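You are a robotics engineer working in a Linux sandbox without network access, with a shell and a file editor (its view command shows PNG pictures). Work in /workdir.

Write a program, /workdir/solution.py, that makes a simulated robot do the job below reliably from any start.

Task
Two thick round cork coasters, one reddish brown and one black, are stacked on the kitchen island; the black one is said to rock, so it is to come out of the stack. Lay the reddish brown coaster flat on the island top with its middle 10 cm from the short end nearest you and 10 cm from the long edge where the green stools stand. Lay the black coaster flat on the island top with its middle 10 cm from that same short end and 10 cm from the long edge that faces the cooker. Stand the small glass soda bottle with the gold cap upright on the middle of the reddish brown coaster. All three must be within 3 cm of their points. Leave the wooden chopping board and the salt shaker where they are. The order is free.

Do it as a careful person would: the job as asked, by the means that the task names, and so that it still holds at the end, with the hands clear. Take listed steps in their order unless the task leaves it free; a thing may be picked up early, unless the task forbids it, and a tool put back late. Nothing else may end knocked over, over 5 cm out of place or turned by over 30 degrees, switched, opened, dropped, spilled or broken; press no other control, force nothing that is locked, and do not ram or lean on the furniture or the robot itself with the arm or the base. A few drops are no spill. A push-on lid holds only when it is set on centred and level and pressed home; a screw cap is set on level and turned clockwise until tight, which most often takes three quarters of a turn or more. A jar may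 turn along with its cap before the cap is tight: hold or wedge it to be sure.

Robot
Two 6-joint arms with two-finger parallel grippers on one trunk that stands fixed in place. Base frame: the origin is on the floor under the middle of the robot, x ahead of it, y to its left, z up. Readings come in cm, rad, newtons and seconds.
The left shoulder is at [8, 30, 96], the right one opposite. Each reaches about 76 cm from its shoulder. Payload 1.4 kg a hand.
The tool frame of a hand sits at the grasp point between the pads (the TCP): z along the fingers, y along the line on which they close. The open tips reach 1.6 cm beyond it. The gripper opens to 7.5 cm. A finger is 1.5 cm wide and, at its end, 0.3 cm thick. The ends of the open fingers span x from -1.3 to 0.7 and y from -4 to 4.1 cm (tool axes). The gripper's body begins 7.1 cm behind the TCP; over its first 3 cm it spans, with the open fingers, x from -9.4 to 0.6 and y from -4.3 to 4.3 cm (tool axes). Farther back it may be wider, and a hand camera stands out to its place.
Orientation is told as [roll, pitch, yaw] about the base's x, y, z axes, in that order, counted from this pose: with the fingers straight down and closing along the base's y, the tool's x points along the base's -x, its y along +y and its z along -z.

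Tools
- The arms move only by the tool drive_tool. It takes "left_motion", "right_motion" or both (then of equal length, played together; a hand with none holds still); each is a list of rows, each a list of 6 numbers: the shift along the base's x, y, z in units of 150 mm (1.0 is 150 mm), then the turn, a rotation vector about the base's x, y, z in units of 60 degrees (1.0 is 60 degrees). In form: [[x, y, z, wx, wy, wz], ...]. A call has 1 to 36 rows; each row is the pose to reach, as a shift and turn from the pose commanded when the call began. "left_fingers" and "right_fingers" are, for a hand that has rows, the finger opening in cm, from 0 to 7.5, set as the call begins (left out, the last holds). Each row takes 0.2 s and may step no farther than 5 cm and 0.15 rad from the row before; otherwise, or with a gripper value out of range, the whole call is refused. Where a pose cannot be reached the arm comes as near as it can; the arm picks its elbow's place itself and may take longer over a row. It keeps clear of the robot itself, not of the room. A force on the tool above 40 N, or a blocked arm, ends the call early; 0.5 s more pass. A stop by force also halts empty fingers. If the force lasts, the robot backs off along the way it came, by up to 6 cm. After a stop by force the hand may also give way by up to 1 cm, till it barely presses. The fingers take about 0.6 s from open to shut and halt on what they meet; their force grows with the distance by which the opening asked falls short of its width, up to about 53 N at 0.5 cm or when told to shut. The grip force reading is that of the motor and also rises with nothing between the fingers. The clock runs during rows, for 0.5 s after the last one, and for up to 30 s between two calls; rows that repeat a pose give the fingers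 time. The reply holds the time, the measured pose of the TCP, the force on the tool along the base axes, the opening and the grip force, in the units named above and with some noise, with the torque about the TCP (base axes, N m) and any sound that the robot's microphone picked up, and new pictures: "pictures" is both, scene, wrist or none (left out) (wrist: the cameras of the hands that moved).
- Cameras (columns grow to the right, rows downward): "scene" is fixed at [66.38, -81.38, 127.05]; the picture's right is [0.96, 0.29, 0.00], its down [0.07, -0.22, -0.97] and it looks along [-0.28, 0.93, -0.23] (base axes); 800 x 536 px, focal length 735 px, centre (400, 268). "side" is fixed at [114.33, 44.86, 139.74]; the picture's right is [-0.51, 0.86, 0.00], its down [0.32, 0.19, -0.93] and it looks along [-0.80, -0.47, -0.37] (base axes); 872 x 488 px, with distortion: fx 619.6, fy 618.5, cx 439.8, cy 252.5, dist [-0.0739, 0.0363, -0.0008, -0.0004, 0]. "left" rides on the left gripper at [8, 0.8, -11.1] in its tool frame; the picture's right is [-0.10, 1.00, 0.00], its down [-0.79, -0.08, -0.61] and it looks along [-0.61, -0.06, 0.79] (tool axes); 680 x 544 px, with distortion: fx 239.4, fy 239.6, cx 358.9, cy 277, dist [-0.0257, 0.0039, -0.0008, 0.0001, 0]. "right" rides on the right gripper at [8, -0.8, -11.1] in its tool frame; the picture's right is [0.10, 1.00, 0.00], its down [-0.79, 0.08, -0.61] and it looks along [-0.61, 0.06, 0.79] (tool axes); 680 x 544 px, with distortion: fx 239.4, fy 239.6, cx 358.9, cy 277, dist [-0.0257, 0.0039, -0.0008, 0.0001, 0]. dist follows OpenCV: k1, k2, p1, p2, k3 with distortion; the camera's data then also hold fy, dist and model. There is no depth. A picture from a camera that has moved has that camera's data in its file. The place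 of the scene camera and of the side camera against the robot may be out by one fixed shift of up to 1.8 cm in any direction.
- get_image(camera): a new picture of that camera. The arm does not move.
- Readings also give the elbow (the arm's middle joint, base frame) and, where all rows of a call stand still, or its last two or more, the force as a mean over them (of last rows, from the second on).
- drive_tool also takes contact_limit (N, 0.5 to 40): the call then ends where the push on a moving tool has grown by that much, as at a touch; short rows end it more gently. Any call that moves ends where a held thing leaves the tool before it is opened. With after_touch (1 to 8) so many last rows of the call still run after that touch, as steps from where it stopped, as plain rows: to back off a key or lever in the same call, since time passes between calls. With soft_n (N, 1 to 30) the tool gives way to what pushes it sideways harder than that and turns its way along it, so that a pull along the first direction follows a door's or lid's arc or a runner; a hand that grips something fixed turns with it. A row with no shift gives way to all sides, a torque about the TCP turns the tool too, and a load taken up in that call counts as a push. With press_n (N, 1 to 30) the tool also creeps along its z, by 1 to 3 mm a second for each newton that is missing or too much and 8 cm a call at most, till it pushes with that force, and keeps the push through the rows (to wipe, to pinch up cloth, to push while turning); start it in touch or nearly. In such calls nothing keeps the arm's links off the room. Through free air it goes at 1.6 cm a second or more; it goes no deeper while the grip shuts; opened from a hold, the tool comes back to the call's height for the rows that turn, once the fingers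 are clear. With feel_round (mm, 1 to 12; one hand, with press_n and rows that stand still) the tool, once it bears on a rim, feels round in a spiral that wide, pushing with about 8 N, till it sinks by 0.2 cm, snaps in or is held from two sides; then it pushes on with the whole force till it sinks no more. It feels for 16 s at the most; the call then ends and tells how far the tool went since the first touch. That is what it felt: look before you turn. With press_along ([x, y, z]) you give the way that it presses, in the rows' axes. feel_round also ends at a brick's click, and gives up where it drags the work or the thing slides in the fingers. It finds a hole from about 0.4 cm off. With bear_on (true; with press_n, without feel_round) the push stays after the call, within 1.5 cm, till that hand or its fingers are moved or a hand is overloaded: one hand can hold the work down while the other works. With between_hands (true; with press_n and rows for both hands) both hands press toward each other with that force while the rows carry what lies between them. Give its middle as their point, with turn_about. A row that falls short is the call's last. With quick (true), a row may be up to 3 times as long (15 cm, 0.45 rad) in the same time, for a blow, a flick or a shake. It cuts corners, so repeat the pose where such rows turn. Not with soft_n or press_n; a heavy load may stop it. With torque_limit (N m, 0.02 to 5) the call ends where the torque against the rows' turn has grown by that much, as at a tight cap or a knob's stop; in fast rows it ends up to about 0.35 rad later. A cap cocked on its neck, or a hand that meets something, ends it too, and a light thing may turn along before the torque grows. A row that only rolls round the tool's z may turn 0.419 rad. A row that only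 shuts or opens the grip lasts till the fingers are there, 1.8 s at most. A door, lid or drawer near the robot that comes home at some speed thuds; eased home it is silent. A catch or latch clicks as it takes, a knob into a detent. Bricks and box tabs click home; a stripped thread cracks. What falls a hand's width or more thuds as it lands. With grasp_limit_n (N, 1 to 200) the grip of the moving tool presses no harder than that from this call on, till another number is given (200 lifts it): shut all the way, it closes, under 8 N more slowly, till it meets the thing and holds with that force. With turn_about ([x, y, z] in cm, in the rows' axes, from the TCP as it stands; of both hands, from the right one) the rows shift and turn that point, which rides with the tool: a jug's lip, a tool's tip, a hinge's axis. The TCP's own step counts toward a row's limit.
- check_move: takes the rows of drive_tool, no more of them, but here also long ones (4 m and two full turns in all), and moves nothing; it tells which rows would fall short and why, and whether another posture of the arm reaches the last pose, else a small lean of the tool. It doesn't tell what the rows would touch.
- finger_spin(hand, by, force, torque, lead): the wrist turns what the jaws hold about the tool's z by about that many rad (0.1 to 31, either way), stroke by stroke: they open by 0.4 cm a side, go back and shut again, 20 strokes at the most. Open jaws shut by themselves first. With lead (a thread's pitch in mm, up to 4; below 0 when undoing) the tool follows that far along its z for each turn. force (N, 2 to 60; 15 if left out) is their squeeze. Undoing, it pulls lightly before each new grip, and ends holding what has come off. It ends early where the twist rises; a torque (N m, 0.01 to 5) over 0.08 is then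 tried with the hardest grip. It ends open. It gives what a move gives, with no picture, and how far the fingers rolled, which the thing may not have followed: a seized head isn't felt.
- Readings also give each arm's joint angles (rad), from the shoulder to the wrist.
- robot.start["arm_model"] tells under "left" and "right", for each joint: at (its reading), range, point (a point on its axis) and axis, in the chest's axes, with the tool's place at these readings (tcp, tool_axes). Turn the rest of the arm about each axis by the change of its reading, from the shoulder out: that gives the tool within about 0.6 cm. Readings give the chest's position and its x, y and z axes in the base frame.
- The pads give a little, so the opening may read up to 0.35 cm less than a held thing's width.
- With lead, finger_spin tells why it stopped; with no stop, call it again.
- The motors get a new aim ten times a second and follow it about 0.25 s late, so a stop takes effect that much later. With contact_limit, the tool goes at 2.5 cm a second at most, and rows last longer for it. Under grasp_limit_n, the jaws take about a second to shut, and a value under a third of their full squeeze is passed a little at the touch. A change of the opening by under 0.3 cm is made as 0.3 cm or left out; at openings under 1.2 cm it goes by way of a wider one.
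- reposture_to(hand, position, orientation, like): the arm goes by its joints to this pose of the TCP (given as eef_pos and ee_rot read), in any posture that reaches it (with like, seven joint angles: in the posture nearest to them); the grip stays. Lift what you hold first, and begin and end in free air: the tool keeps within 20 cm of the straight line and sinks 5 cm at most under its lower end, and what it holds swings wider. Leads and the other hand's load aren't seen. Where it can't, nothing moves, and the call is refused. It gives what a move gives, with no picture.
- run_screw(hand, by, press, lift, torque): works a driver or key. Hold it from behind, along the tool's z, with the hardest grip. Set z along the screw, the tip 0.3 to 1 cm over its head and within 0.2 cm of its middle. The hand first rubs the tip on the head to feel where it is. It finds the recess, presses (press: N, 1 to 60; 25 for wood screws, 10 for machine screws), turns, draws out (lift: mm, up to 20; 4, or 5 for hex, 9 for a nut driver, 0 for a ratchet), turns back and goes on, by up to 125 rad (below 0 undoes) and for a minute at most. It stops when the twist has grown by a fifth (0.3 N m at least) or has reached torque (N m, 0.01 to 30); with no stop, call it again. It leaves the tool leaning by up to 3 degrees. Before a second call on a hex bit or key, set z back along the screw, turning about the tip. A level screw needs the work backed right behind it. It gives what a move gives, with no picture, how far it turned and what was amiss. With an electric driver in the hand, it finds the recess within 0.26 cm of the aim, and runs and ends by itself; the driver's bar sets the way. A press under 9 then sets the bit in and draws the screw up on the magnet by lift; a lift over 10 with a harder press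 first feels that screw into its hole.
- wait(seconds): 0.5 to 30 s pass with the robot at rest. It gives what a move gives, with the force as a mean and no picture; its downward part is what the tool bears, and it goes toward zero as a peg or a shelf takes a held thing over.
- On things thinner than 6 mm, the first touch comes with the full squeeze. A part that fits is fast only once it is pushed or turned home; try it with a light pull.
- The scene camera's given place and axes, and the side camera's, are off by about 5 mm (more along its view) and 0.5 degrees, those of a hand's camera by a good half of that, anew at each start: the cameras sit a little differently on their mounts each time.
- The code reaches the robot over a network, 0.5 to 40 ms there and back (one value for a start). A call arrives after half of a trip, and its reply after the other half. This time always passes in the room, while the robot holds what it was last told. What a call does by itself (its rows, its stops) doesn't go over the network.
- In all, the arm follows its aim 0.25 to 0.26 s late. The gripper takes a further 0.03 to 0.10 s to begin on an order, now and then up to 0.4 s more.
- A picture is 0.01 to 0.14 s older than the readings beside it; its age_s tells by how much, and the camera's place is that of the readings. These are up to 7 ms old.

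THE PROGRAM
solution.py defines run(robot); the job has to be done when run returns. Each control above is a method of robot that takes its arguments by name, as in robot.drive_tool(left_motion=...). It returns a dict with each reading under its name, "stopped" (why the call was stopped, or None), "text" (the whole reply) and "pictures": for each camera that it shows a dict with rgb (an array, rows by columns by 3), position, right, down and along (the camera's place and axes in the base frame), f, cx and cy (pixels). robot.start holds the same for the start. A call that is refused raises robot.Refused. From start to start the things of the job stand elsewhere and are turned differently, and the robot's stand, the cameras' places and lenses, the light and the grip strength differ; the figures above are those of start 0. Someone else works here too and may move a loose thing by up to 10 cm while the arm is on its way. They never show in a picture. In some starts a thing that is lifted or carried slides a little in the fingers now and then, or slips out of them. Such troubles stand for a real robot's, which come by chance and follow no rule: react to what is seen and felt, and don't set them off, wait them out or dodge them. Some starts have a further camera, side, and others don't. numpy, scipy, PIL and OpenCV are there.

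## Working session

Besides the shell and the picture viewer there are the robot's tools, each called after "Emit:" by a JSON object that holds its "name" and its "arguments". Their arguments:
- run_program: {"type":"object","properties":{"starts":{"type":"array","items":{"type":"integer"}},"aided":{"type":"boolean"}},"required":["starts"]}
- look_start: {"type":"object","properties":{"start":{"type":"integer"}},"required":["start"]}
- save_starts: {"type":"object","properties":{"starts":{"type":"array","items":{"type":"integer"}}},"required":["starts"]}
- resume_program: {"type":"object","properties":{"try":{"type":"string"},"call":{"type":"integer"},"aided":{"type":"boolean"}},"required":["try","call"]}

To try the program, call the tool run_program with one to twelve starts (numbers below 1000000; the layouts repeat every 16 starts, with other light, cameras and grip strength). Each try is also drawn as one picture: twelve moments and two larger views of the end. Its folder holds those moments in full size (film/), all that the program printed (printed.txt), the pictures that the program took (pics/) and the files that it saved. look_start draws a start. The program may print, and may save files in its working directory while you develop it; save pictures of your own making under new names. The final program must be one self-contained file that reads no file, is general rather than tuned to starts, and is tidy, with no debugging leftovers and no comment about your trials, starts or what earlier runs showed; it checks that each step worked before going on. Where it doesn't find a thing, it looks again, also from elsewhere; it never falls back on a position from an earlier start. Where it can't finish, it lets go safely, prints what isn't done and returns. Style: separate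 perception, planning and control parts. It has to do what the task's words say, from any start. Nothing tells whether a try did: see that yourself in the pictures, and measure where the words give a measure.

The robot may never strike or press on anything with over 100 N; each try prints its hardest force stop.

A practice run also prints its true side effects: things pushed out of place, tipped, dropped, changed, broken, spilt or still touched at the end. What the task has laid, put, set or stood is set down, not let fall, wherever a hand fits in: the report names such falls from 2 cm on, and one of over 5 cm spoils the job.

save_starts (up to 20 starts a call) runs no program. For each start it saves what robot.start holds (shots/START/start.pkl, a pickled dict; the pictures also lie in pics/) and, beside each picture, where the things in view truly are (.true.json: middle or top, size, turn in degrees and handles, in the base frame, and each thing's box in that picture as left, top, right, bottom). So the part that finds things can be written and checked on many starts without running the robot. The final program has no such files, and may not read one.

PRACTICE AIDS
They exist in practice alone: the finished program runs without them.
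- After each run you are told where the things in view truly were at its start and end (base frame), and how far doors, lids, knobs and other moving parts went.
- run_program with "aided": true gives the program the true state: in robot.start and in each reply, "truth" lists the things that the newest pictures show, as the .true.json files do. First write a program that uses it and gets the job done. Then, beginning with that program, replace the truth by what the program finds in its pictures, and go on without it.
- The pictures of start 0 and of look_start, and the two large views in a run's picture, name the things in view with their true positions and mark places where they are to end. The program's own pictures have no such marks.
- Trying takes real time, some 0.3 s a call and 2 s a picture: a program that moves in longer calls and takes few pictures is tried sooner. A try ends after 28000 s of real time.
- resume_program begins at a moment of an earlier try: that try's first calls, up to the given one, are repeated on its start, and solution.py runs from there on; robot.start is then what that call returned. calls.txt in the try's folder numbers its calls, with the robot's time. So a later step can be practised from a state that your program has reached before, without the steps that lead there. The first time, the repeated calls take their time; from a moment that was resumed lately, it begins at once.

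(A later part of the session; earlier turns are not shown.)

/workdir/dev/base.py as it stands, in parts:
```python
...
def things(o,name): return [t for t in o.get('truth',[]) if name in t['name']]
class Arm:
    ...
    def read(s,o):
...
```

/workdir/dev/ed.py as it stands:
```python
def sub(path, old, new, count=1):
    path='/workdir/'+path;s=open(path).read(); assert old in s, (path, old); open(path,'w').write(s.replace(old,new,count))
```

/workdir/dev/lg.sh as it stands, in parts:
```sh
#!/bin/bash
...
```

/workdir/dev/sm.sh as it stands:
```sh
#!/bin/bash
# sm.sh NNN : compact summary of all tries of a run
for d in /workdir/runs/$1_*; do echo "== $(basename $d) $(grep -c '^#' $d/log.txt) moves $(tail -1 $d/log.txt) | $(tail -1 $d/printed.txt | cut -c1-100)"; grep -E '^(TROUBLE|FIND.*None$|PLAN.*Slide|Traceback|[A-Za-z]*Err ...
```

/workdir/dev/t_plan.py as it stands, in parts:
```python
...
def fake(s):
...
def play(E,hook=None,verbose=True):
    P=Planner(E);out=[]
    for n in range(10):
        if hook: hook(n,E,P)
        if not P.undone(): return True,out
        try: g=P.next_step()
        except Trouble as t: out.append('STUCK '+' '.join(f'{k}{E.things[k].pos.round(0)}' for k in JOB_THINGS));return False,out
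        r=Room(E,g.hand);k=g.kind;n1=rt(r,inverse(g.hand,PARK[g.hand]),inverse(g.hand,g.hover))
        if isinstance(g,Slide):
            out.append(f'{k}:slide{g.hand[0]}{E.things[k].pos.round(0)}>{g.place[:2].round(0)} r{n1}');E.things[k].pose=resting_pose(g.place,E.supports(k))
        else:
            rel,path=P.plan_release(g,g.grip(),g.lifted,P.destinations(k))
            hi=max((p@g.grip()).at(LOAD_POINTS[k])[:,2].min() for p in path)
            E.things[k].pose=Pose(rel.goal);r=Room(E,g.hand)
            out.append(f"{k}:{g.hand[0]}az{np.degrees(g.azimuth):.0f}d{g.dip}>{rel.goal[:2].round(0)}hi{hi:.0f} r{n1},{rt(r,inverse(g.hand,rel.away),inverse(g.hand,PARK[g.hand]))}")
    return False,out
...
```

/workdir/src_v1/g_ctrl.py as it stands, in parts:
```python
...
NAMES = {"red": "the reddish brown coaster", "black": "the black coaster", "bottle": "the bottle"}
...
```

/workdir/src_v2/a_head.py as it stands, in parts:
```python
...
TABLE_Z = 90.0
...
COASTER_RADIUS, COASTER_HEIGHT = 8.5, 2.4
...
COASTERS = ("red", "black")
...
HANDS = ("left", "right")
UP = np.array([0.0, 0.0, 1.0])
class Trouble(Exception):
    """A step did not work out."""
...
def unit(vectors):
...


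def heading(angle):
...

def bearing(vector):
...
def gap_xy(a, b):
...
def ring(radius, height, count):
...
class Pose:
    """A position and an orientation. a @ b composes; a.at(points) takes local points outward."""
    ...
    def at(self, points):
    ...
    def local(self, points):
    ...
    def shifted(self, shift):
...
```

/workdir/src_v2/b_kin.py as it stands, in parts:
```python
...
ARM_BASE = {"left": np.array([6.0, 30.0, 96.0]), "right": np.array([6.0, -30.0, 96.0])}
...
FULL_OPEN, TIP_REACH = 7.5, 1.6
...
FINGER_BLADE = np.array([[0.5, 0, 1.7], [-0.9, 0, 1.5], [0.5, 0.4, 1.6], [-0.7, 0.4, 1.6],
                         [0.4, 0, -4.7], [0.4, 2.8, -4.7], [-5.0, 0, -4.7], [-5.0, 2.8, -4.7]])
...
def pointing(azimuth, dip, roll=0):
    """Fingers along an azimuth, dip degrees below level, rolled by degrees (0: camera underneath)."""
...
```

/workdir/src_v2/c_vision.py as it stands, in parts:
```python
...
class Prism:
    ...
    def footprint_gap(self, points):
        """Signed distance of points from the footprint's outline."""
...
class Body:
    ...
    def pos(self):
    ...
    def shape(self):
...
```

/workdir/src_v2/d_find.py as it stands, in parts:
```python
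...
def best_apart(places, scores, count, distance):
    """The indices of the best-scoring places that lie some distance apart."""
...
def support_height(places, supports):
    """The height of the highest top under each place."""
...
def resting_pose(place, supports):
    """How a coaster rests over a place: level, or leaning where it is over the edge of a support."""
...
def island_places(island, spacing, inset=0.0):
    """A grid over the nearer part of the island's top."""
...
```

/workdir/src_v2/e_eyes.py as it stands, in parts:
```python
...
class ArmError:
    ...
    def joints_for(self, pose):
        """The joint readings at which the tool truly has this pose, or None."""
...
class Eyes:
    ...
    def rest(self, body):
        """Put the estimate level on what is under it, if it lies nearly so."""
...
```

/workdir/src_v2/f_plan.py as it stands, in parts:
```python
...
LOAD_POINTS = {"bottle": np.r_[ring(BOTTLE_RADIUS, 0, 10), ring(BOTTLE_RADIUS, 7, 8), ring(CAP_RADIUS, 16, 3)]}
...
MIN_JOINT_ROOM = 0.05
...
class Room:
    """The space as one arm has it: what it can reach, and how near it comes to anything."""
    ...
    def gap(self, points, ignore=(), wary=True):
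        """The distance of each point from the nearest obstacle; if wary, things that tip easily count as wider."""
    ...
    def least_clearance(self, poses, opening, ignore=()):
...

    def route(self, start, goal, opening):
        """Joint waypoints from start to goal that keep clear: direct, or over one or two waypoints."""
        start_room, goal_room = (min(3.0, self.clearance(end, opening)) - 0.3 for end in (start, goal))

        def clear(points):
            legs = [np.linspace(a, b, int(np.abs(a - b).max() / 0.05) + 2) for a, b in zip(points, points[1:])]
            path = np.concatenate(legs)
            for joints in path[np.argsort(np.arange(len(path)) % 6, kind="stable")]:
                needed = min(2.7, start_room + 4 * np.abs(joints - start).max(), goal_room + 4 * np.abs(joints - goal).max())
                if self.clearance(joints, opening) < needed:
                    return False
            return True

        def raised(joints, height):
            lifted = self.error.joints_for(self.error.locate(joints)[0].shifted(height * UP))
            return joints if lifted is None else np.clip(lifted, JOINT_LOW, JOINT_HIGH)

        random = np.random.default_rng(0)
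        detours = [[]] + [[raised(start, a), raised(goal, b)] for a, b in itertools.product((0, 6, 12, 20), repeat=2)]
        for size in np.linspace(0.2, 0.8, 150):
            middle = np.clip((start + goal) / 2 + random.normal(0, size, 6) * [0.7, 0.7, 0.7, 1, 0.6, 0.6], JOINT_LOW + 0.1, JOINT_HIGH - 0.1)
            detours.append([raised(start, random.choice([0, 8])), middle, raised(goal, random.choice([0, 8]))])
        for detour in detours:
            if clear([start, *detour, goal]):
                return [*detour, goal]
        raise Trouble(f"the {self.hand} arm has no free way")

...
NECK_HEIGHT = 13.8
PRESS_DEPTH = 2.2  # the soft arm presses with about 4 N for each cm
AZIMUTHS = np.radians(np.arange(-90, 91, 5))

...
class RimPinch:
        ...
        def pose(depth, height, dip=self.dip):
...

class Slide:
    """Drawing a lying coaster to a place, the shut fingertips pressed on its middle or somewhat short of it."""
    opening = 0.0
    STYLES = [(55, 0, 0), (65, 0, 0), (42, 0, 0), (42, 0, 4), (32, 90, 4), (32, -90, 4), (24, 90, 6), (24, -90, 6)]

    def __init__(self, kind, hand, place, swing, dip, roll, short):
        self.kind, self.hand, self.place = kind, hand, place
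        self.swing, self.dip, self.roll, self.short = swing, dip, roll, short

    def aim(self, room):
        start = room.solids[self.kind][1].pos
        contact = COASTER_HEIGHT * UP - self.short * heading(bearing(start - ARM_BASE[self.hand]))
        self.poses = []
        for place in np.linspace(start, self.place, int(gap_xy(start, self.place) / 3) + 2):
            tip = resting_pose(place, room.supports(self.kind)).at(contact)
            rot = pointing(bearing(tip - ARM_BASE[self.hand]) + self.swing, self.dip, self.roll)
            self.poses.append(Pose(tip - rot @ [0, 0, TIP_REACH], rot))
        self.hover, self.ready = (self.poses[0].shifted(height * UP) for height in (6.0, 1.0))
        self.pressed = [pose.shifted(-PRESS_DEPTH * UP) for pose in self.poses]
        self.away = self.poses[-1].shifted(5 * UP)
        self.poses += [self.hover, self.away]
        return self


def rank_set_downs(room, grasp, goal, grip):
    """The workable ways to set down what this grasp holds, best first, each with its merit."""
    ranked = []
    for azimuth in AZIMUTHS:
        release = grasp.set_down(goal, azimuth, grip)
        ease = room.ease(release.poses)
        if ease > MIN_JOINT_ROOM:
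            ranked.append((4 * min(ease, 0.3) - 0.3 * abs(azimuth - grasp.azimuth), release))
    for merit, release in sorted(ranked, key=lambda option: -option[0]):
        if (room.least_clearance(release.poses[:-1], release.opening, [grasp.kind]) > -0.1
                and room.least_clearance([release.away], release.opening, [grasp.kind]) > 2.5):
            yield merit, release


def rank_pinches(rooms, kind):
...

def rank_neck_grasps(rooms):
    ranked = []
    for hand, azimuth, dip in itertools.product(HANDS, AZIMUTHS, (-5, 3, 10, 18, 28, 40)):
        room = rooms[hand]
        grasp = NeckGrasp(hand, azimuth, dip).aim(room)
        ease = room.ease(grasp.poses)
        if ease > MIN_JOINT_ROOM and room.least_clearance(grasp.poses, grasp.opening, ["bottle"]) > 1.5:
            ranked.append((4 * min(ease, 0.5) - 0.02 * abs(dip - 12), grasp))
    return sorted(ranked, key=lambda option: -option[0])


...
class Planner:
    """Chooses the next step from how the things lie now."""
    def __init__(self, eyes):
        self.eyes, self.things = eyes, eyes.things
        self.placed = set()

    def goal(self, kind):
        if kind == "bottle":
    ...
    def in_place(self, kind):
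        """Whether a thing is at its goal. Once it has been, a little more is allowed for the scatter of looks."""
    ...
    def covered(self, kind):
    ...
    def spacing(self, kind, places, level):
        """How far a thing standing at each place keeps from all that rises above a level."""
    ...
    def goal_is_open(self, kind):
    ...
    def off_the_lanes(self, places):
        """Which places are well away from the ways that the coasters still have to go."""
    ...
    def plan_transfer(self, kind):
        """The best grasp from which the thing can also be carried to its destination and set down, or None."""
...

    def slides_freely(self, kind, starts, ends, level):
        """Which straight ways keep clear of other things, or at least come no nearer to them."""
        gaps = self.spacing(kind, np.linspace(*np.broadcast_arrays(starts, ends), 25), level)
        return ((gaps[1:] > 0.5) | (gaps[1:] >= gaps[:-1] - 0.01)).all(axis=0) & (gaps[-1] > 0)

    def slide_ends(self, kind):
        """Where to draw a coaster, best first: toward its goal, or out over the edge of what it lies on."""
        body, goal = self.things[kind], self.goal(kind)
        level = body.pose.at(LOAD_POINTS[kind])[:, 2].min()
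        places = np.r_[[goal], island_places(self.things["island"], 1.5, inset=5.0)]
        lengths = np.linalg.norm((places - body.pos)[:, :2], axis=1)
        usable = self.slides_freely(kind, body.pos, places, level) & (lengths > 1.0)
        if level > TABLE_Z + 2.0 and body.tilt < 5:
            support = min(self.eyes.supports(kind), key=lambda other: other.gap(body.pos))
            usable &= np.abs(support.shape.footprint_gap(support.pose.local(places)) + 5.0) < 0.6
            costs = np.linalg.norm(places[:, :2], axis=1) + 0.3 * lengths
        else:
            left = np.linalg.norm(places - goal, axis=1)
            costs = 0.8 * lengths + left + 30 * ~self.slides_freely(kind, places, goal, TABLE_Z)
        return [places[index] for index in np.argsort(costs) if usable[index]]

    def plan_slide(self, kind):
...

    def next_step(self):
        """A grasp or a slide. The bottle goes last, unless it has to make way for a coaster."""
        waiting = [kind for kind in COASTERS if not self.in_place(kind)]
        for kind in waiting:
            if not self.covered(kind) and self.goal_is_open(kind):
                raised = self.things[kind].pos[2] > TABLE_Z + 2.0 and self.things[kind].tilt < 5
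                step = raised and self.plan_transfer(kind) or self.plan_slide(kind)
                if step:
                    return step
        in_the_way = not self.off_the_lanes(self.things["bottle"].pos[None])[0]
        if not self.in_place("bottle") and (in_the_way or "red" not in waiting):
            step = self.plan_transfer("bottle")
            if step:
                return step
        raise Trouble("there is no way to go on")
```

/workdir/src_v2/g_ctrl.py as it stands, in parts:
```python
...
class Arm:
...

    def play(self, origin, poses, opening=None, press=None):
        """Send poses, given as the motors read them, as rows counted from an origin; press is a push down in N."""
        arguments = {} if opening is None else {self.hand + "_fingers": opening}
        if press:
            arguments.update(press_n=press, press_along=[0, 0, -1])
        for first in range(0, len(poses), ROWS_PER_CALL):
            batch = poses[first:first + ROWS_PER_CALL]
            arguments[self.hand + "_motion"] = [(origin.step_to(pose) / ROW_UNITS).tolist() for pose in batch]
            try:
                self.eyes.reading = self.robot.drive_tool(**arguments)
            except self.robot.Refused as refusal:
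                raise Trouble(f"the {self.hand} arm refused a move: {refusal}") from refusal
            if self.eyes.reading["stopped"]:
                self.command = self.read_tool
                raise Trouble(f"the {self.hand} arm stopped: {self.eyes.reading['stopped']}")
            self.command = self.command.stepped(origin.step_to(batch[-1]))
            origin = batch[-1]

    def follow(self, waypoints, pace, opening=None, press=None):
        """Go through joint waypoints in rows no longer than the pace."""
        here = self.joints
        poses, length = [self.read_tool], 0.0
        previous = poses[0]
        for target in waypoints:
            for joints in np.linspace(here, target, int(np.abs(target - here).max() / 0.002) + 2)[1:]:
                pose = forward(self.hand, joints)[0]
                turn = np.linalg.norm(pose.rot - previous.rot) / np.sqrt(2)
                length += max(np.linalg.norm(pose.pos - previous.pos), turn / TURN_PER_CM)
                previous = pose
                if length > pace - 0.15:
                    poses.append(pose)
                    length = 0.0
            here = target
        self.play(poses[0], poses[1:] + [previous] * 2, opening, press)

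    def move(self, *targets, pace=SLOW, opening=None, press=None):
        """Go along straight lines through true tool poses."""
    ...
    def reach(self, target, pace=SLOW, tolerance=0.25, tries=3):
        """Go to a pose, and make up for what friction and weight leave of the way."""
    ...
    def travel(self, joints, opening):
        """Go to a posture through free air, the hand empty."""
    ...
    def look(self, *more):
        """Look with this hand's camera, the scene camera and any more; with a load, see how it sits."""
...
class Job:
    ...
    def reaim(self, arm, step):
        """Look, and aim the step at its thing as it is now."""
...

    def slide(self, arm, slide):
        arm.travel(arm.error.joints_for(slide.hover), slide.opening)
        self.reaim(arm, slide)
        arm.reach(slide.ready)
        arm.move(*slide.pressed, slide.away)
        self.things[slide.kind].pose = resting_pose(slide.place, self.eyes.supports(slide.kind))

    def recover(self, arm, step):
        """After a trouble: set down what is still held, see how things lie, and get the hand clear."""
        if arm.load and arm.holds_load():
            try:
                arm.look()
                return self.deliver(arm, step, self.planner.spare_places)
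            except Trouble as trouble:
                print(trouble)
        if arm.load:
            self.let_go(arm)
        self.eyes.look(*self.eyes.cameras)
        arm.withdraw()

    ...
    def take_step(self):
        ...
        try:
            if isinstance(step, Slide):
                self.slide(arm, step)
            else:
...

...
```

```bash
cd /workdir/dev; python3 - <<'EOF'
from ed import sub
import re
f='src/f_plan.py';g='src/g_ctrl.py'
s=open('/workdir/'+f).read()
a=s.index('class Slide:');b=s.index('def rank_set_downs')
s=s[:a]+'''class Push:
    """Pushing a lying coaster along by its rim, with the fingers shut."""
    opening = 0.0

    def __init__(self, kind, hand, place, swing, dip, roll):
        self.kind, self.hand, self.place = kind, hand, place
        self.swing, self.dip, self.roll = swing, dip, roll

    def aim(self, room):
        start, supports = room.solids[self.kind][1].pos, room.supports(self.kind)
        way = heading(bearing(self.place - start))
        azimuth = bearing(start - COASTER_RADIUS * way - ARM_BASE[self.hand]) + self.swing
        rot = pointing(azimuth, self.dip, self.roll)
        blades = SHUT_BLADES @ rot.T
        tip = blades[np.argmin(blades[:, 2])]
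        beside_rim = blades[blades[:, 2] < tip[2] + COASTER_HEIGHT - PUSH_HEIGHT]
        touch = np.average(beside_rim, axis=0, weights=np.exp(5 * beside_rim @ way))
        self.overlap = (touch - tip) @ way  # fingers that lean far over the coaster ride up on it
        self.stroke = []
        for place in np.linspace(start, self.place, 4):
            rim = resting_pose(place, supports).at(-COASTER_RADIUS * way)
            floor = max(rim[2], support_height(rim - touch + tip + ring(1.5, 0, 6), supports).max())
            self.stroke.append(Pose([*(rim - touch)[:2], floor + PUSH_HEIGHT - tip[2]], rot))
        self.miss = self.stroke[0].pos[2] + tip[2] - room.solids[self.kind][1].at(-COASTER_RADIUS * way)[2]
        self.ready, self.out = (self.stroke[index].shifted(-1.8 * way) for index in (0, -1))
        self.hover, self.away = self.ready.shifted(6 * UP), self.out.shifted(6 * UP)
        self.poses = [self.hover, self.ready, *self.stroke, self.out, self.away]
        return self


'''+s[b:]
a=s.index('    def slides_freely');b=s.index('    def next_step')
s=s[:a]+'''    def slides_freely(self, kind, starts, ends):
        """Which straight ways keep clear of other things, or at least come no nearer to them."""
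        level = self.things[kind].pose.at(LOAD_POINTS[kind])[:, 2].min()
        gaps = self.spacing(kind, np.linspace(*np.broadcast_arrays(starts, ends), 25), level)
        return ((gaps[1:] > 0.5) | (gaps[1:] >= gaps[:-1] - 0.01)).all(axis=0) & (gaps[-1] > 0)

    def push_ends(self, kind, places, costs):
        """The cheapest of these places in each direction that the coaster can slide to, cheapest first."""
        start = self.things[kind].pos
        ways = (places - start) * [1, 1, 0]
        usable = self.slides_freely(kind, start, places) & (np.linalg.norm(ways, axis=1) > 1.0)
        return places[usable][best_apart(unit(ways[usable]), -costs[usable], 10, 0.25)]

    def plan_push(self, kind, place):
        """The best push that takes a coaster to a place or some of the way there, or None."""
        start = self.things[kind].pos
        place = start + (place - start) * min(1.0, LONGEST_PUSH / gap_xy(place, start))
        return next(rank_pushes({hand: Room(self.eyes, hand) for hand in HANDS}, kind, place), None)

    def plan_overhang(self, kind):
        """A push that takes a raised coaster out over the edge of its support, to where it can be pinched."""
        body = self.things[kind]
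        support = min(self.eyes.supports(kind), key=lambda other: other.gap(body.pos))
        places = island_places(self.things["island"], 0.7, inset=5.0)
        places = places[np.abs(support.shape.footprint_gap(support.pose.local(places)) + 5.0) < 0.4]
        costs = np.linalg.norm((places - body.pos)[:, :2], axis=1) + 0.3 * np.linalg.norm(places - self.goal(kind), axis=1)
        for place in self.push_ends(kind, places, costs):
            push, former = self.plan_push(kind, place), body.pose
            body.pose = Pose([*place[:2], former.pos[2]])
            workable = push and self.plan_transfer(kind)
            body.pose = former
            if workable:
                return push
        return None

    def plan_approach(self, kind):
        """A push that takes a coaster nearer to its goal, round what is in the way."""
        start, goal = self.things[kind].pos, self.goal(kind)
        places = np.r_[[goal], island_places(self.things["island"], 1.5, inset=5.0)]
        places = places[np.linalg.norm(places - goal, axis=1) < gap_xy(start, goal) + 5.0]
        costs = (0.8 * np.linalg.norm((places - start)[:, :2], axis=1) + np.linalg.norm(places - goal, axis=1)
                 + 30 * ~self.slides_freely(kind, places, goal))
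        ends = self.push_ends(kind, places[costs < 2 * gap_xy(start, goal) + 15], costs[costs < 2 * gap_xy(start, goal) + 15])
        return next(filter(None, (self.plan_push(kind, place) for place in ends)), None)

'''+s[b:]
s=s.replace('''step = raised and self.plan_transfer(kind) or self.plan_slide(kind)''','''step = raised and (self.plan_transfer(kind) or self.plan_overhang(kind)) or self.plan_approach(kind)''')
s=s.replace('''PRESS_DEPTH = 2.2  # the soft arm presses with about 4 N for each cm
''','''PUSH_HEIGHT, LONGEST_PUSH = 1.0, 10.0
SHUT_BLADES = np.concatenate([np.linspace(FINGER_BLADE[tip], FINGER_BLADE[root], 25) * [1, side, 1]
                              for tip, root in ((2, 5), (3, 7)) for side in (1, -1)])
''')
s=s.replace('''def rank_neck_grasps(rooms):''','''def rank_pushes(rooms, kind, place):
    """The workable pushes of a coaster to a place, best first."""
    ranked = []
    for hand, swing, dip, roll in itertools.product(HANDS, (0.0, 0.5, -0.5), (28, 35, 45, 60, 75), (90, -90, 0)):
        push = Push(kind, hand, place, swing, dip, roll).aim(rooms[hand])
        ease = rooms[hand].ease(push.poses)
        if ease > MIN_JOINT_ROOM and push.overlap < 1.5 and push.miss < PUSH_HEIGHT + 0.5:
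            ranked.append((4 * min(ease, 0.3) - 0.5 * push.overlap + 0.005 * dip, push))
    for _, push in sorted(ranked, key=lambda option: -option[0]):
        room = rooms[push.hand]
        if (room.least_clearance(push.poses, push.opening, [kind]) > 0.7
                and room.least_clearance([push.hover, push.ready], push.opening) > 0.7):
            yield push


def rank_neck_grasps(rooms):''')
s=s.replace('A grasp or a slide','A grasp or a push')
open('/workdir/'+f,'w').write(s)
s=open('/workdir/'+g).read()
a=s.index('    def slide(');b=s.index('    def recover')
s=s[:a]+'''    def push(self, arm, push):
        arm.travel(arm.error.joints_for(push.hover), push.opening)
        self.reaim(arm, push)
        arm.move(push.hover, push.ready)
        self.reaim(arm, push)
        arm.reach(push.ready)
        arm.move(*push.stroke)
        self.things[push.kind].pose = resting_pose(push.place, self.eyes.supports(push.kind))
        arm.move(push.out, push.away)

'''+s[b:]
s=s.replace('''isinstance(step, Slide):
                self.slide(arm, step)''','''isinstance(step, Push):
                self.push(arm, step)''')
s=s.replace(''', opening=None, press=None''',', opening=None').replace(', opening, press)',', opening)').replace('; press is a push down in N.','.').replace('''        if press:
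            arguments.update(press_n=press, press_along=[0, 0, -1])
''','')
open('/workdir/'+g,'w').write(s)
sub('dev/t_plan.py',"isinstance(g,Slide)","isinstance(g,Push)")
sub('dev/t_plan.py',"{k}:slide{g.hand[0]}","{k}:push{g.hand[0]}d{g.dip}r{g.roll}o{g.overlap:.1f}")
sub('dev/t_plan.py',"range(10)","range(14)")
sub('dev/sm.sh',"PLAN.*Slide","PLAN.*Push")
EOF
cat > t_moved.py <<'EOF'
from t_plan import *
def one(a):
    s,d=a;E=fake(s);I=E.things['island'].pose
    def hook(n,E,P):
        if n==1: E.things['black'].pose=E.things['black'].pose.shifted(I.rot@np.r_[d,0])
    t=time.time();ok,out=play(E,hook);return f"{s} {d} {ok} "+' '.join(out[1:-1] if ok else out[1:]).replace('black:','')+' %.0fs'%(time.time()-t)
from multiprocessing import Pool
with Pool(2) as p:
    for r in p.imap(one,[(s,d) for s in map(int,sys.argv[1:]) for d in((10,0),(5,1),(7,6))]): print(r,flush=True)
EOF
export OMP_NUM_THREADS=1 OPENBLAS_NUM_THREADS=1; time python3 t_moved.py 4 8 13 0 12
```

```text
4 (10, 0) False pushrd28r-90o-0.1[75. -2. 93.]>[76. -4.] r1 pushrd28r-90o-0.0[76. -4. 93.]>[78. -5.] r1 pushrd28r-90o-0.0[78. -5. 93.]>[79. -7.] r1 pushrd28r-90o-0.0[79. -7. 93.]>[80. -8.] r1 bottle:laz-15d10>[48. 24.]hi94 r1,1 STUCK red[48. 24. 90.] black[80. -8. 93.] bottle[48. 24. 92.] 95s
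4 (5, 1) True pushld28r-90o-0.1[70. -1. 93.]>[68. -8.] r1 raz65d17>[ 48. -26.]hi95 r1,1 7s
4 (7, 6) True pushrd28r90o-0.0[72.  4. 93.]>[72.  6.] r1 laz-60d21>[ 48. -26.]hi96 r1,1 5s
8 (10, 0) True pushld28r-90o-0.1[69. -2. 93.]>[68. -8.] r1 raz65d17>[ 43. -26.]hi95 r1,1 5s
8 (5, 1) True pushld45r-90o-0.0[64. -1. 93.]>[63. -8.] r1 raz65d17>[ 43. -26.]hi95 r1,1 6s
8 (7, 6) True pushrd35r90o-0.0[66.  4. 93.]>[66.  6.] r1 laz-65d21>[ 43. -26.]hi96 r1,1 4s
13 (10, 0) False pushld35r-90o0.0[71.  4. 93.]>[72. -6.] r1 pushrd35r-90o-0.1[72. -6. 93.]>[ 75. -10.] r1 pushrd35r-90o0.0[ 75. -10.  92.]>[ 80. -15.] r1 pushrd28r90o0.1[ 80. -15.  90.]>[ 81. -14.] r1 pushrd28r90o0.1[ 81. -14.  90.]>[ 82. -13.] r1 pushrd28r90o0.1[ 82. -13.  90.]>[ 83. -11.] r1 pushrd28r90o0.1[ 83. -11.  90.]>[ 84. -10.] r1 pushrd28r90o0.1[ 84. -10.  90.]>[85. -9.] r1 bottle:laz-25d10>[38.  9.]hi94 r1,1 STUCK red[38.  9. 90.] black[85. -9. 90.] bottle[38.  9. 92.] 57s
13 (5, 1) True pushld35r-90o-0.1[67.  1. 93.]>[66. -5.] r1 raz35d17>[ 73. -27.]hi95 r1,1 9s
13 (7, 6) True pushld28r-90o1.4[65.  6. 93.]>[61. -0.] r1 raz35d17>[ 73. -27.]hi95 r1,1 13s
0 (10, 0) True pushld45r-90o0.1[57. -7. 93.]>[ 56. -13.] r1 raz65d17>[ 48. -31.]hi95 r1,1 5s
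0 (5, 1) True pushld60r-90o0.2[52. -6. 93.]>[ 51. -13.] r1 raz60d17>[ 48. -31.]hi95 r1,1 4s
0 (7, 6) True pushld28r-90o0.1[54. -1. 93.]>[46. -6.] r1 raz0d5>[ 48. -31.]hi95 r1,1 15s
12 (10, 0) True pushld28r-90o-0.0[73.  3. 93.]>[73. -3.] r4 raz55d17>[ 48. -21.]hi95 r1,1 6s
12 (5, 1) True pushld35r-90o-0.1[68.  4. 93.]>[67. -3.] r3 raz70d17>[ 48. -21.]hi95 r1,1 7s
12 (7, 6) True pushld35r0o0.9[70.  9. 93.]>[72.  4.] r1 pushld28r-90o0.0[72.  4. 93.]>[70. -3.] r4 raz65d17>[ 48. -21.]hi95 r1,1 17s
real	2m15.642s
user	3m58.372s
sys	0m2.515s
```

```bash
cd /workdir/dev; python3 - <<'EOF'
from ed import sub
f='src/f_plan.py'
s=open('/workdir/'+f).read()
a=s.index('        places = places[np.linalg.norm(places - goal, axis=1) < gap_xy(start, goal) + 5.0]');b=s.index('    def next_step')
s=s[:a]+'''        left = np.linalg.norm((places - goal)[:, :2], axis=1) + 30 * ~self.slides_freely(kind, places, goal)
        better = left < gap_xy(start, goal) + 30 * ~self.slides_freely(kind, start, goal) - 1.0
        costs = left + 0.8 * np.linalg.norm((places - start)[:, :2], axis=1)
        ends = self.push_ends(kind, places[better], costs[better])
        return next(filter(None, (self.plan_push(kind, place) for place in ends)), None)

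'''+s[b:]
open('/workdir/'+f,'w').write(s)
EOF
cat > t_x.py <<'EOF'
from t_plan import *
def one(s):
    E=fake(s);I=E.things['island'].pose;P=Planner(E);E.things['red'].pose=Pose(P.goal('red'));k='black';body=E.things[k];body.pose=body.pose.shifted(I.rot@[10,0,0]);o=[str(body.pos)]
    support=E.things['board'];places = island_places(E.things["island"], 0.7, inset=5.0)
    places = places[np.abs(support.shape.footprint_gap(support.pose.local(places)) + 5.0) < 0.4]
    costs = np.linalg.norm((places - body.pos)[:, :2], axis=1) + 0.3 * np.linalg.norm(places - P.goal(k), axis=1)
    for place in P.push_ends(k,places,costs):
        push,former=P.plan_push(k,place),body.pose;body.pose=Pose([*place[:2],92.8]);rooms={h:Room(E,h) for h in HANDS}
        o.append(f"{place[:2]} push {push and (push.hand,push.dip,push.roll)} pinches {[(p.hand[0],round(np.degrees(p.azimuth))) for _,p in rank_pinches(rooms,k)][:4]} transfer {bool(P.plan_transfer(k))}");body.pose=former
    return '\n'.join(o)
from multiprocessing import Pool
with Pool(2) as p:
    for r in p.imap(one,(4,13)): print(r)
EOF
export OMP_NUM_THREADS=1 OPENBLAS_NUM_THREADS=1; time python3 t_x.py
```

```text
[74.8 -2.4 92.8]
[73.8 -7.6] push None pinches [('r', 55)] transfer True
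[71.7 -7.6] push None pinches [('r', 60), ('r', 55)] transfer True
[75.2 -7.6] push None pinches [('r', 55)] transfer True
[76.6 -7.6] push ('left', 28, -90) pinches [] transfer False
[68.9 -7.6] push None pinches [('r', 65), ('r', 60), ('r', 55)] transfer True
[78.7 -7.6] push ('left', 28, -90) pinches [] transfer False
[64.7 -4.8] push None pinches [('l', -10), ('l', -10), ('l', -5), ('l', 0)] transfer True
[64.7 -2. ] push None pinches [('l', -10), ('l', -10), ('l', -5), ('l', 0)] transfer True
[81.5 -7.6] push ('right', 28, -90) pinches [] transfer False
[64.7  0.8] push None pinches [('l', -10), ('l', -10), ('l', -5), ('l', -5)] transfer True
[71.37  4.27 92.8 ]
[74.33 -0.11] push ('left', 28, -90) pinches [] transfer False
[75.32  0.88] push ('right', 28, -90) pinches [] transfer False
[72.85 -1.59] push ('left', 35, -90) pinches [] transfer False
[76.31  1.87] push ('right', 28, -90) pinches [] transfer False
[70.87 -3.57] push ('left', 35, -90) pinches [] transfer False
[77.8   3.36] push ('right', 28, -90) pinches [] transfer False
[66.41 -5.06] push None pinches [('r', 35), ('r', 35), ('r', 40), ('r', 40)] transfer True
[64.43 -3.08] push None pinches [('r', 35), ('r', 35), ('r', 40), ('r', 40)] transfer True
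[79.78  5.34] push ('left', 28, 90) pinches [] transfer False
[62.45 -1.1 ] push None pinches [('r', 35), ('r', 35), ('r', 40), ('r', 40)] transfer True
real	0m19.142s
user	0m30.216s
sys	0m0.278s
```

```bash
cd /workdir/dev; python3 - <<'EOF'
from ed import sub
f='src/f_plan.py'
s=open('/workdir/'+f).read()
a=s.index('    def next_step')
s=s[:a]+'''    def possible_steps(self):
        """Grasps and pushes, most wanted first; None for each that can't be done."""
        waiting = [kind for kind in COASTERS if not self.in_place(kind)]
        free = [kind for kind in waiting if not self.covered(kind) and self.goal_is_open(kind)]
        raised = [kind for kind in free if self.things[kind].pos[2] > TABLE_Z + 2.0 and self.things[kind].tilt < 5]
        for kind in free:
            yield self.plan_transfer(kind) or self.plan_overhang(kind) if kind in raised else self.plan_approach(kind)
        in_the_way = not self.off_the_lanes(self.things["bottle"].pos[None])[0]
        if not self.in_place("bottle") and (in_the_way or "red" not in waiting):
            yield self.plan_transfer("bottle")
        for kind in raised:
            yield self.plan_approach(kind)

    def next_step(self):
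        for step in filter(None, self.possible_steps()):
            return step
        raise Trouble("there is no way to go on")


'''
open('/workdir/'+f,'w').write(s)
sub(f,"(28, 35, 45, 60, 75)","(26, 30, 36, 45, 60, 75)")
EOF
export OMP_NUM_THREADS=1 OPENBLAS_NUM_THREADS=1; (timeout 560 python3 t_fuzz.py 0 40 > /tmp/f1.txt &  timeout 560 python3 t_fuzz.py 40 80 > /tmp/f2.txt; wait); cat /tmp/f1.txt /tmp/f2.txt | sed -E 's/ r[0-9],[0-9]//g; s/ +/ /g; s/\. / /g; s/\.\]/]/g' | cut -c1-420
```

```text
3 move 2 False red:laz-55d5>[53 19]hi97 black:raz-5d5>[ 53 -31]hi95 black:pushrd60r-90o0.2[ 57 -23 92]>[ 57 -27] r1 black:pushrd45r0o1.2[ 57 -27 90]>[ 54 -27] r1 bottle:laz-50d10>[53 19]hi94 STUCK red[53 19 90] black[ 54 -27 90] bottle[53 19 92] 17s
6 slip 1 True red:laz-45d5>[48 24]hi97 black:pushld60r-90o0.3[49 -9 93]>[ 48 -19] r1 black:pushrd60r0o0.6[ 48 -19 90]>[ 46 -22] r1 black:pushrd75r-90o-0.0[ 46 -22 90]>[ 48 -26] r1 bottle:laz-40d10>[48 24]hi94 8s
8 move 2 False red:laz-45d5>[43 24]hi97 black:raz-10d17>[ 43 -26]hi95 STUCK red[43 24 90] black[ 43 -26 90] bottle[83 26 90] 3s
20 move 2 False red:laz-45d5>[48 24]hi97 black:raz-10d17>[ 48 -26]hi95 STUCK red[53 30 90] black[ 48 -26 90] bottle[77 30 90] 8s
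30 move 0 False red:laz-45d5>[48 24]hi97 black:raz-10d17>[ 48 -26]hi95 STUCK red[48 24 90] black[ 48 -26 90] bottle[86 30 90] 4s
34 move 0 True red:pushld26r0o1.1[44 2 95]>[46 12] r1 red:pushrd45r0o0.4[46 12 92]>[44 15] r1 red:pushld75r90o0.0[44 15 90]>[48 19] r1 black:raz0d5>[ 48 -31]hi95 bottle:laz-45d10>[48 19]hi94 9s
36 of 40
43 slip 1 False red:laz-55d17>[48 24]hi97 bottle:laz-40d10>[48 24]hi94 STUCK red[48 24 90] black[ 48 -22 90] bottle[48 24 92] 10s
56 slip 1 True red:laz-45d5>[43 24]hi97 black:pushrd60r0o0.8[ 49 -19 90]>[ 47 -20] r1 black:pushrd60r-90o0.2[ 47 -20 90]>[ 46 -25] r1 black:pushrd60r0o0.7[ 46 -25 90]>[ 43 -26] r1 bottle:laz-20d10>[43 24]hi94 8s
60 move 0 True red:laz-40d17>[48 29]hi97 bottle:laz-35d10>[48 29]hi94 black:pushld30r-90o0.1[72 6 93]>[73 3] r3 black:pushld30r90o1.2[73 3 93]>[74 -3] r1 black:raz55d17>[ 48 -21]hi95 30s
63 slip 1 True red:laz-45d5>[48 24]hi97 black:pushld45r-90o0.1[ 55 -14 92]>[ 54 -20] r1 black:pushrd45r0o1.3[ 54 -20 90]>[ 50 -22] r1 black:pushrd60r-90o0.0[ 50 -22 90]>[ 50 -23] r1 black:pushrd60r-90o1.2[ 50 -23 90]>[ 48 -26] r1 bottle:laz-10d3>[48 24]hi94 8s
71 move 2 True red:laz-55d17>[48 29]hi97 black:raz5d5>[ 48 -21]hi95 black:pushrd60r-90o1.3[ 49 -16 90]>[ 46 -18] r1 black:pushrd75r-90o0.1[ 46 -18 90]>[ 48 -21] r1 bottle:laz-35d10>[48 29]hi94 9s
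73 move 2 False red:laz-45d5>[48 34]hi97 black:raz-5d17>[ 48 -16]hi95 red:pushld60r0o1.2[48 38 90]>[49 36] r1 STUCK red[49 36 90] black[ 48 -16 90] bottle[77 31 90] 8s
75 move 1 True red:laz-55d17>[48 24]hi97 red:pushrd60r-90o0.7[47 16 92]>[50 20] r1 red:pushld60r90o1.3[50 20 90]>[48 22] r1 red:pushld75r90o0.3[48 22 90]>[49 23] r1 black:raz5d5>[ 48 -26]hi95 bottle:laz-40d10>[49 23]hi94 12s
77 slip 0 True red:pushrd26r0o1.3[53 1 93]>[44 6] r1 red:pushrd60r90o-0.0[44 6 90]>[43 8] r1 red:pushrd60r90o0.1[43 8 90]>[42 9] r1 red:pushld60r0o0.6[42 9 90]>[38 9] r1 black:raz40d17>[ 73 -27]hi95 bottle:laz-25d10>[38 9]hi94 8s
38 of 40
```

```bash
cd /workdir/dev; python3 - <<'EOF'
from ed import sub
f='src/f_plan.py';g='src/g_ctrl.py'
s=open('/workdir/'+f).read()
a=s.index('class Push:');b=s.index('def rank_set_downs')
s=s[:a]+'''class Slide:
    """Sliding a lying coaster to a place with the fingers shut: down to ready, along the stroke, out and away."""
    opening = 0.0

    def __init__(self, kind, hand, place, swing, dip, roll):
        self.kind, self.hand, self.place = kind, hand, place
        self.swing, self.dip, self.roll = swing, dip, roll

    def rot_at(self, point):
        return pointing(bearing(point - ARM_BASE[self.hand]) + self.swing, self.dip, self.roll)

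    def rests(self, room):
        """The coaster's poses on its way."""
        start = room.solids[self.kind][1].pos
        return [resting_pose(place, room.supports(self.kind)) for place in np.linspace(start, self.place, 4)]


class Drag(Slide):
    """The pads' ends press on the coaster's middle. They grip it better than the island's top does."""
    STYLES, LONGEST = list(itertools.product((55, 65, 45), [0])), 25.0

    def aim(self, room):
        tips = [rest.at(COASTER_HEIGHT * UP) for rest in self.rests(room)]
        touching = [Pose(tip, self.rot_at(tip)) @ Pose([0, 0, -TIP_REACH]) for tip in tips]
        # The soft arm gives way the more, the farther it reaches.
        depths = [np.clip(gap_xy(tip, ARM_BASE[self.hand]) / 43, 1.0, 1.3) ** 2 * 2.2 for tip in tips]
        self.stroke = [pose.shifted(-depth * UP) for pose, depth in zip(touching, depths)]
        self.ready, self.out = touching[0].shifted(UP), touching[-1].shifted(UP)
        self.hover, self.away = self.ready.shifted(5 * UP), self.out.shifted(5 * UP)
        self.poses, self.merit = [self.hover, self.ready, *touching, self.away], -0.01 * abs(self.dip - 55)
        return self


class Push(Slide):
    """The fingers push at the coaster's rim from behind."""
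    STYLES, LONGEST = list(itertools.product((26, 30, 36, 45, 60, 75), (90, -90, 0))), 10.0

    def aim(self, room):
        rests = self.rests(room)
        way = heading(bearing(self.place - rests[0].pos))
        rims = [rest.at(-COASTER_RADIUS * way) for rest in rests]
        rot = self.rot_at(rims[0])
        blades = SHUT_BLADES @ rot.T
        tip = blades[np.argmin(blades[:, 2])]
        beside_rim = blades[blades[:, 2] < tip[2] + COASTER_HEIGHT - PUSH_HEIGHT]
        touch = np.average(beside_rim, axis=0, weights=np.exp(5 * beside_rim @ way))
        floors = [max(rim[2], support_height(rim - touch + tip + ring(1.5, 0, 6), room.supports(self.kind)).max())
                  for rim in rims]
        self.stroke = [Pose([*(rim - touch)[:2], floor + PUSH_HEIGHT - tip[2]], rot) for rim, floor in zip(rims, floors)]
        self.ready, self.out = (self.stroke[index].shifted(-1.8 * way) for index in (0, -1))
        self.hover, self.away = self.ready.shifted(6 * UP), self.out.shifted(6 * UP)
        self.poses = [self.hover, self.ready, *self.stroke, self.out, self.away]
        overlap = (touch - tip) @ way  # fingers that lean far over the coaster ride up on it
        meets_rim = overlap < 1.5 and floors[0] < rims[0][2] + 0.5
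        self.merit = 0.005 * self.dip - 0.5 * overlap if meets_rim else None
        return self


'''+s[b:]
a=s.index('def rank_pushes');b=s.index('def rank_neck_grasps')
s=s[:a]+'''def rank_slides(rooms, method, kind, place):
    """The workable drags or pushes of a coaster to a place, best first."""
    ranked = []
    for hand, swing, style in itertools.product(HANDS, (0.0, 0.5, -0.5), method.STYLES):
        slide = method(kind, hand, place, swing, *style).aim(rooms[hand])
        ease = rooms[hand].ease(slide.poses + slide.stroke)
        if ease > MIN_JOINT_ROOM and slide.merit is not None:
            ranked.append((4 * min(ease, 0.3) + slide.merit - 0.005 * gap_xy(place, ARM_BASE[hand]), slide))
    for _, slide in sorted(ranked, key=lambda option: -option[0]):
        room = rooms[slide.hand]
        if (room.least_clearance(slide.poses, slide.opening, [kind]) > 0.7
                and room.least_clearance([slide.hover, slide.ready], slide.opening) > 0.5):
            yield slide


'''+s[b:]
s=s.replace("PUSH_HEIGHT, LONGEST_PUSH = 1.0, 10.0","PUSH_HEIGHT = 1.0")
s=s.replace('''    def plan_push(self, kind, place):
        """The best push that takes a coaster to a place or some of the way there, or None."""
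        start = self.things[kind].pos
        place = start + (place - start) * min(1.0, LONGEST_PUSH / gap_xy(place, start))
        return next(rank_pushes({hand: Room(self.eyes, hand) for hand in HANDS}, kind, place), None)
''','''    def plan_slide(self, method, kind, place):
        """The best drag or push that takes a coaster to a place or some of the way there, or None."""
        start = self.things[kind].pos
        place = start + (place - start) * min(1.0, method.LONGEST / gap_xy(place, start))
        return next(rank_slides({hand: Room(self.eyes, hand) for hand in HANDS}, method, kind, place), None)
''')
s=s.replace("self.plan_push(kind, place), body.pose","self.plan_slide(Push, kind, place), body.pose").replace("push_ends","slide_ends")
s=s.replace('''        return next(filter(None, (self.plan_push(kind, place) for place in ends)), None)
''','''        methods = sorted((Drag, Push) if start[2] < TABLE_Z + 0.5 else (Push, Drag), key=self.failed_slides.count)
        slides = (self.plan_slide(method, kind, place) for method in methods for place in ends)
        return next(filter(None, slides), None)
''').replace('"""A push that takes a coaster nearer','"""A slide that takes a coaster nearer').replace("Grasps and pushes","Grasps and slides")
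s=s.replace('''        self.placed = set()
''','''        self.placed = set()
        self.failed_slides = []
''')
open('/workdir/'+f,'w').write(s)
s=open('/workdir/'+g).read()
a=s.index('    def push(');b=s.index('    def recover')
s=s[:a]+'''    def slide(self, arm, slide):
        arm.travel(arm.error.joints_for(slide.hover), slide.opening)
        self.reaim(arm, slide)
        arm.move(slide.hover, slide.ready.shifted(0.5 * UP))
        self.reaim(arm, slide)
        arm.reach(slide.ready)
        way = gap_xy(self.things[slide.kind].pos, slide.place)
        arm.move(*slide.stroke, slide.out, slide.away)
        self.things[slide.kind].pose = resting_pose(slide.place, self.eyes.supports(slide.kind))
        arm.look()
        if slide.kind not in self.things or gap_xy(self.things[slide.kind].pos, slide.place) > 0.7 * way:
            self.planner.failed_slides.append(type(slide))
            raise Trouble(f"{NAMES[slide.kind]} didn't slide along")

'''+s[b:]
s=s.replace('''isinstance(step, Push):
                self.push(arm, step)''','''isinstance(step, Slide):
                self.slide(arm, step)''')
open('/workdir/'+g,'w').write(s)
sub('dev/t_plan.py',"isinstance(g,Push)","isinstance(g,Slide)")
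sub('dev/t_plan.py',"{k}:push{g.hand[0]}d{g.dip}r{g.roll}o{g.overlap:.1f}","{k}:{type(g).__name__}{g.hand[0]}d{g.dip}r{g.roll}")
sub('dev/sm.sh',"PLAN.*Push","PLAN.*(Push|Drag)")
EOF
export OMP_NUM_THREADS=1 OPENBLAS_NUM_THREADS=1; (timeout 560 python3 t_fuzz.py 0 40 > /tmp/f1.txt &  timeout 560 python3 t_fuzz.py 40 80 > /tmp/f2.txt; wait); cat /tmp/f1.txt /tmp/f2.txt | sed -E 's/ r[0-9](,[0-9])?//g; s/ +/ /g; s/\. / /g; s/\.\]/]/g' | cut -c1-330; ./build.sh dev
```

```text
3 move 2 True red:laz-55d5>[53 19]hi97 black:raz-5d5>[ 53 -31]hi95 black:Pushrd60r-90[ 57 -23 92]>[ 57 -27] black:Dragrd55r0[ 57 -27 90]>[ 53 -31] bottle:laz-50d10>[53 19]hi94 8s
8 move 2 False red:laz-45d5>[43 24]hi97 black:raz-10d17>[ 43 -26]hi95 STUCK red[43 24 90] black[ 43 -26 90] bottle[83 26 90] 3s
30 move 0 False red:laz-45d5>[48 24]hi97 black:raz-10d17>[ 48 -26]hi95 STUCK red[48 24 90] black[ 48 -26 90] bottle[86 30 90] 3s
34 move 0 True red:Pushld26r0[44 2 95]>[46 12] red:Pushrd45r0[46 12 92]>[44 15] red:Dragld55r0[44 15 90]>[48 19] black:raz0d5>[ 48 -31]hi95 bottle:laz-45d10>[48 19]hi94 8s
38 of 40
60 move 0 True red:laz-40d17>[48 29]hi97 bottle:laz-35d10>[48 29]hi94 black:Pushld30r-90[72 6 93]>[73 3] black:Pushld30r90[73 3 93]>[74 -3] black:raz55d17>[ 48 -21]hi95 28s
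75 move 1 True red:laz-55d17>[48 24]hi97 red:Pushrd60r-90[47 16 92]>[50 20] red:Dragld55r0[50 20 90]>[48 24] black:raz5d5>[ 48 -26]hi95 bottle:laz-40d10>[48 24]hi94 7s
40 of 40
1904 solution.py
```

Emit:
{"name": "resume_program", "arguments": {"try": "011_start56", "call": 75, "aided": true}}

```text
start 56: the program ran to its end; ended at 270 s after 136 calls; force stops 0; side effects: none; picture: runs/013_start56/film.png
truly, at the start (base frame, cm): cork trivet middle [58.3, -0.7, 96.4], turned -180.0 degrees; island top top [96.0, -0.5, 90.0], turned 0.0 degrees; cork trivet middle [59.3, -2.4, 94.0], turned 180.0 degrees; amber soda bottle middle [76.9, 27.2, 98.2], turned 172.0 degrees; right stool seat middle [60.9, 25.8, 74.7], slid to 13.5 (shut 0.0, open 14.0)
truly, at the end (base frame, cm): cork trivet middle [43.3, 23.8, 91.2], turned -177.0 degrees; island top top [96.0, -0.5, 90.0], turned 0.0 degrees; cork trivet middle [43.2, -25.4, 91.2], turned 148.0 degrees; amber soda bottle middle [43.3, 23.8, 100.6], turned 172.0 degrees
truly, parts that move: right stool seat slides from 0 (shut) to 140 (open) mm: 135 at the start, 135 to 135 on the way, 135 at the end
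All three are in place.
```

```bash
cd /workdir/dev; ./lg.sh 013_start56 black PLAN 36 2>/dev/null
```

```text
PLAN black Push goal [43.4 -25.2 90. ] {hand: left, place: ([67.8, -7. , 90. ]), swing: 0.0, dip: 30.0, roll: -90.0} 1s
#17 126 l travel<slide n17 p[71.6 7.6 101.7] dip29 e[-0. -0.1 0.7]0.7 f[4. -0. 2.] w0.0
L2 left:0.87(1.0,0.6) black[68.8 -2.8 92.8]t0m0.88 T[43.3, 23.8, 91.2]t0 [68.5, -3.4, 94.0]t0
#21 131 l move<slide n15 p[71.3 7.6 96. ] dip29 e[0.2 -0.2 0.6]1.0 f[3. -1. 2.] w0.0
L3 left:0.81(0.3,0.3) black[68.8 -2.8 92.8]t0m0.85 T[43.3, 23.8, 91.2]t0 [68.5, -3.4, 94.0]t0
#25 134 l move<reach<slide n4 p[71.2 7.7 94.9] dip30 e[0.1 -0.1 -0.1]0.1 f[-2. -0. -0.] w0.0
#26 140 l move<slide n29 p[70. 3.7 98.5] dip32 e[-0.1 0.1 -2.5]2.3 f[0. -0. -3.] w0.0
L4 left:0.85(0.2,0.3) black[68.1 -5.8 92.8]t0m0.85 T[43.3, 23.8, 91.2]t0 [67.9, -6.4, 94.0]t0
#30 147 l travel<look_from<look_around n18 p[32.9 31.4 124.2] dip38 e[0.5 0.2 1.4]1.1 f[0. -2. -1.] w7.47
L5 left:0.90(0.3,0.7) right:0.89(0.0,0.1) black[68.2 -5.8 92.8]t0m0.90 T[43.3, 23.8, 91.2]t0 [67.9, -6.4, 94.0]t0
PLAN black RimPinch goal [43.4 -25.2 90. ] {hand: right, azimuth: 65.0, roll: 90.0, dip: 17.0, depth: 1.6} 0s
#36 153 r travel<pick_up n13 p[61.9 -19. 102.2] dip17 e[-0.4 -0.2 0.5]1.2 f[2. -0. 1.] w5.2
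L6 right:0.85(0.8,0.6) black[68.2 -5.7 92.8]t0m0.94 T[43.3, 23.8, 91.2]t0 [67.9, -6.4, 94.0]t0
#40 157 r move<pick_up n7 p[63. -17.1 95.4] dip16 e[0.2 0.2 0.6]1.0 f[1. -1. 2.] w5.2
L7 right:0.75(0.1,0.3) black[68.2 -5.7 92.8]t0m0.90 T[43.3, 23.8, 91.2]t0 [67.9, -6.4, 94.0]t0
#44 161 r move<reach<pick_up n7 p[63.7 -14.8 94.3] dip17 e[-0.2 0. -0.5]0.9 f[-7. -0. 1.] w5.2
#45 162 r move<reach<pick_up n3 p[64.1 -14.9 94.7] dip17 e[0.2 -0. -0.1]0.3 f[1. 0. 0.] w5.2
#46 164 r move<reach<pick_up n6 p[65. -13.2 95.3] dip17 e[0.1 -0.2 0.4]0.6 f[-3. -1. 1.] w5.2
#47 165 r move<reach<pick_up n3 p[65.1 -13.2 95.1] dip17 e[0.2 -0.2 0.2]0.4 f[-13. -1. -1.] w5.2
#48 166 r move<reach<pick_up n2 p[65. -13.2 94.7] dip17 e[0.1 -0.2 -0.2]0.3 f[5. -2. 1.] w5.2
#49 168 r move<pick_up n8 p[64.9 -13.4 94.2] dip11 e[0.2 -0.2 -1.4]1.8 f[4. -3. -0.] w5.2
#50 170 r set_fingers<pick_up n4 p[64.9 -12.9 95.6] dip10 e[-0.1 0.5 1.4]2.1 f[2. -0. 1.] w2.39
#51 173 r move<pick_up n9 p[64.2 -13. 96.4] dip3 e[-0.3 0.7 -0.6]1.8 f[-0. 0. 1.] w2.35
#52 174 r move<rise<pick_up n3 p[64.3 -13.6 96.5] dip2 e[-0.2 0.1 -0.4]1.1 f[-3. -0. 1.] w2.35
L8 right:0.63(0.5,0.6) black[67.5 -5. 95. ]t2m0.89 T[43.3, 23.8, 91.2]t0 [67.2, -5.7, 96.4]t1
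GRIP black h1.2 r8.7 low 4.8 F 54.6
#56 178 r move<carry<deliver n9 p[55.8 -19. 95.8] dip6 e[0.1 -0.2 -0.9]1.2 f[4. 0. -3.] w2.35
L9 right:0.71(0.2,0.3) black[60. -11.5 94.2]t5m0.79 T[43.3, 23.8, 91.2]t0 [59.7, -12.1, 95.5]t4
GRIP black h1.2 r8.8 low 3.5 F 53.6
#60 182 r move<rise<deliver n4 p[55.6 -18.9 97.2] dip6 e[-0.1 0.1 -0. ]0.4 f[-2. 0. -3.] w2.35
#61 184 r move<carry<deliver n9 p[47.5 -24.4 98.3] dip9 e[0.4 0. 0.6]0.6 f[4. -0. -2.] w2.35
L10 right:0.74(0.2,0.5) black[52.9 -17.8 96.1]t8m0.88 T[43.3, 23.8, 91.2]t0 [52.6, -18.2, 97.4]t6
GRIP black h1.2 r8.8 low 4.9 F 53.5
#65 189 r move<carry<deliver n11 p[37.1 -30.9 95.6] dip12 e[-0. -0.1 0.1]0.5 f[2. -0. -2.] w2.32
L11 right:0.59(0.3,0.5) black[43.3 -25.4 93.1]t10m0.85 T[43.1, -25.6, 94.2]t9 [43.3, 23.8, 91.2]t0
GRIP black h1.2 r8.7 low 1.5 F 54.2
```

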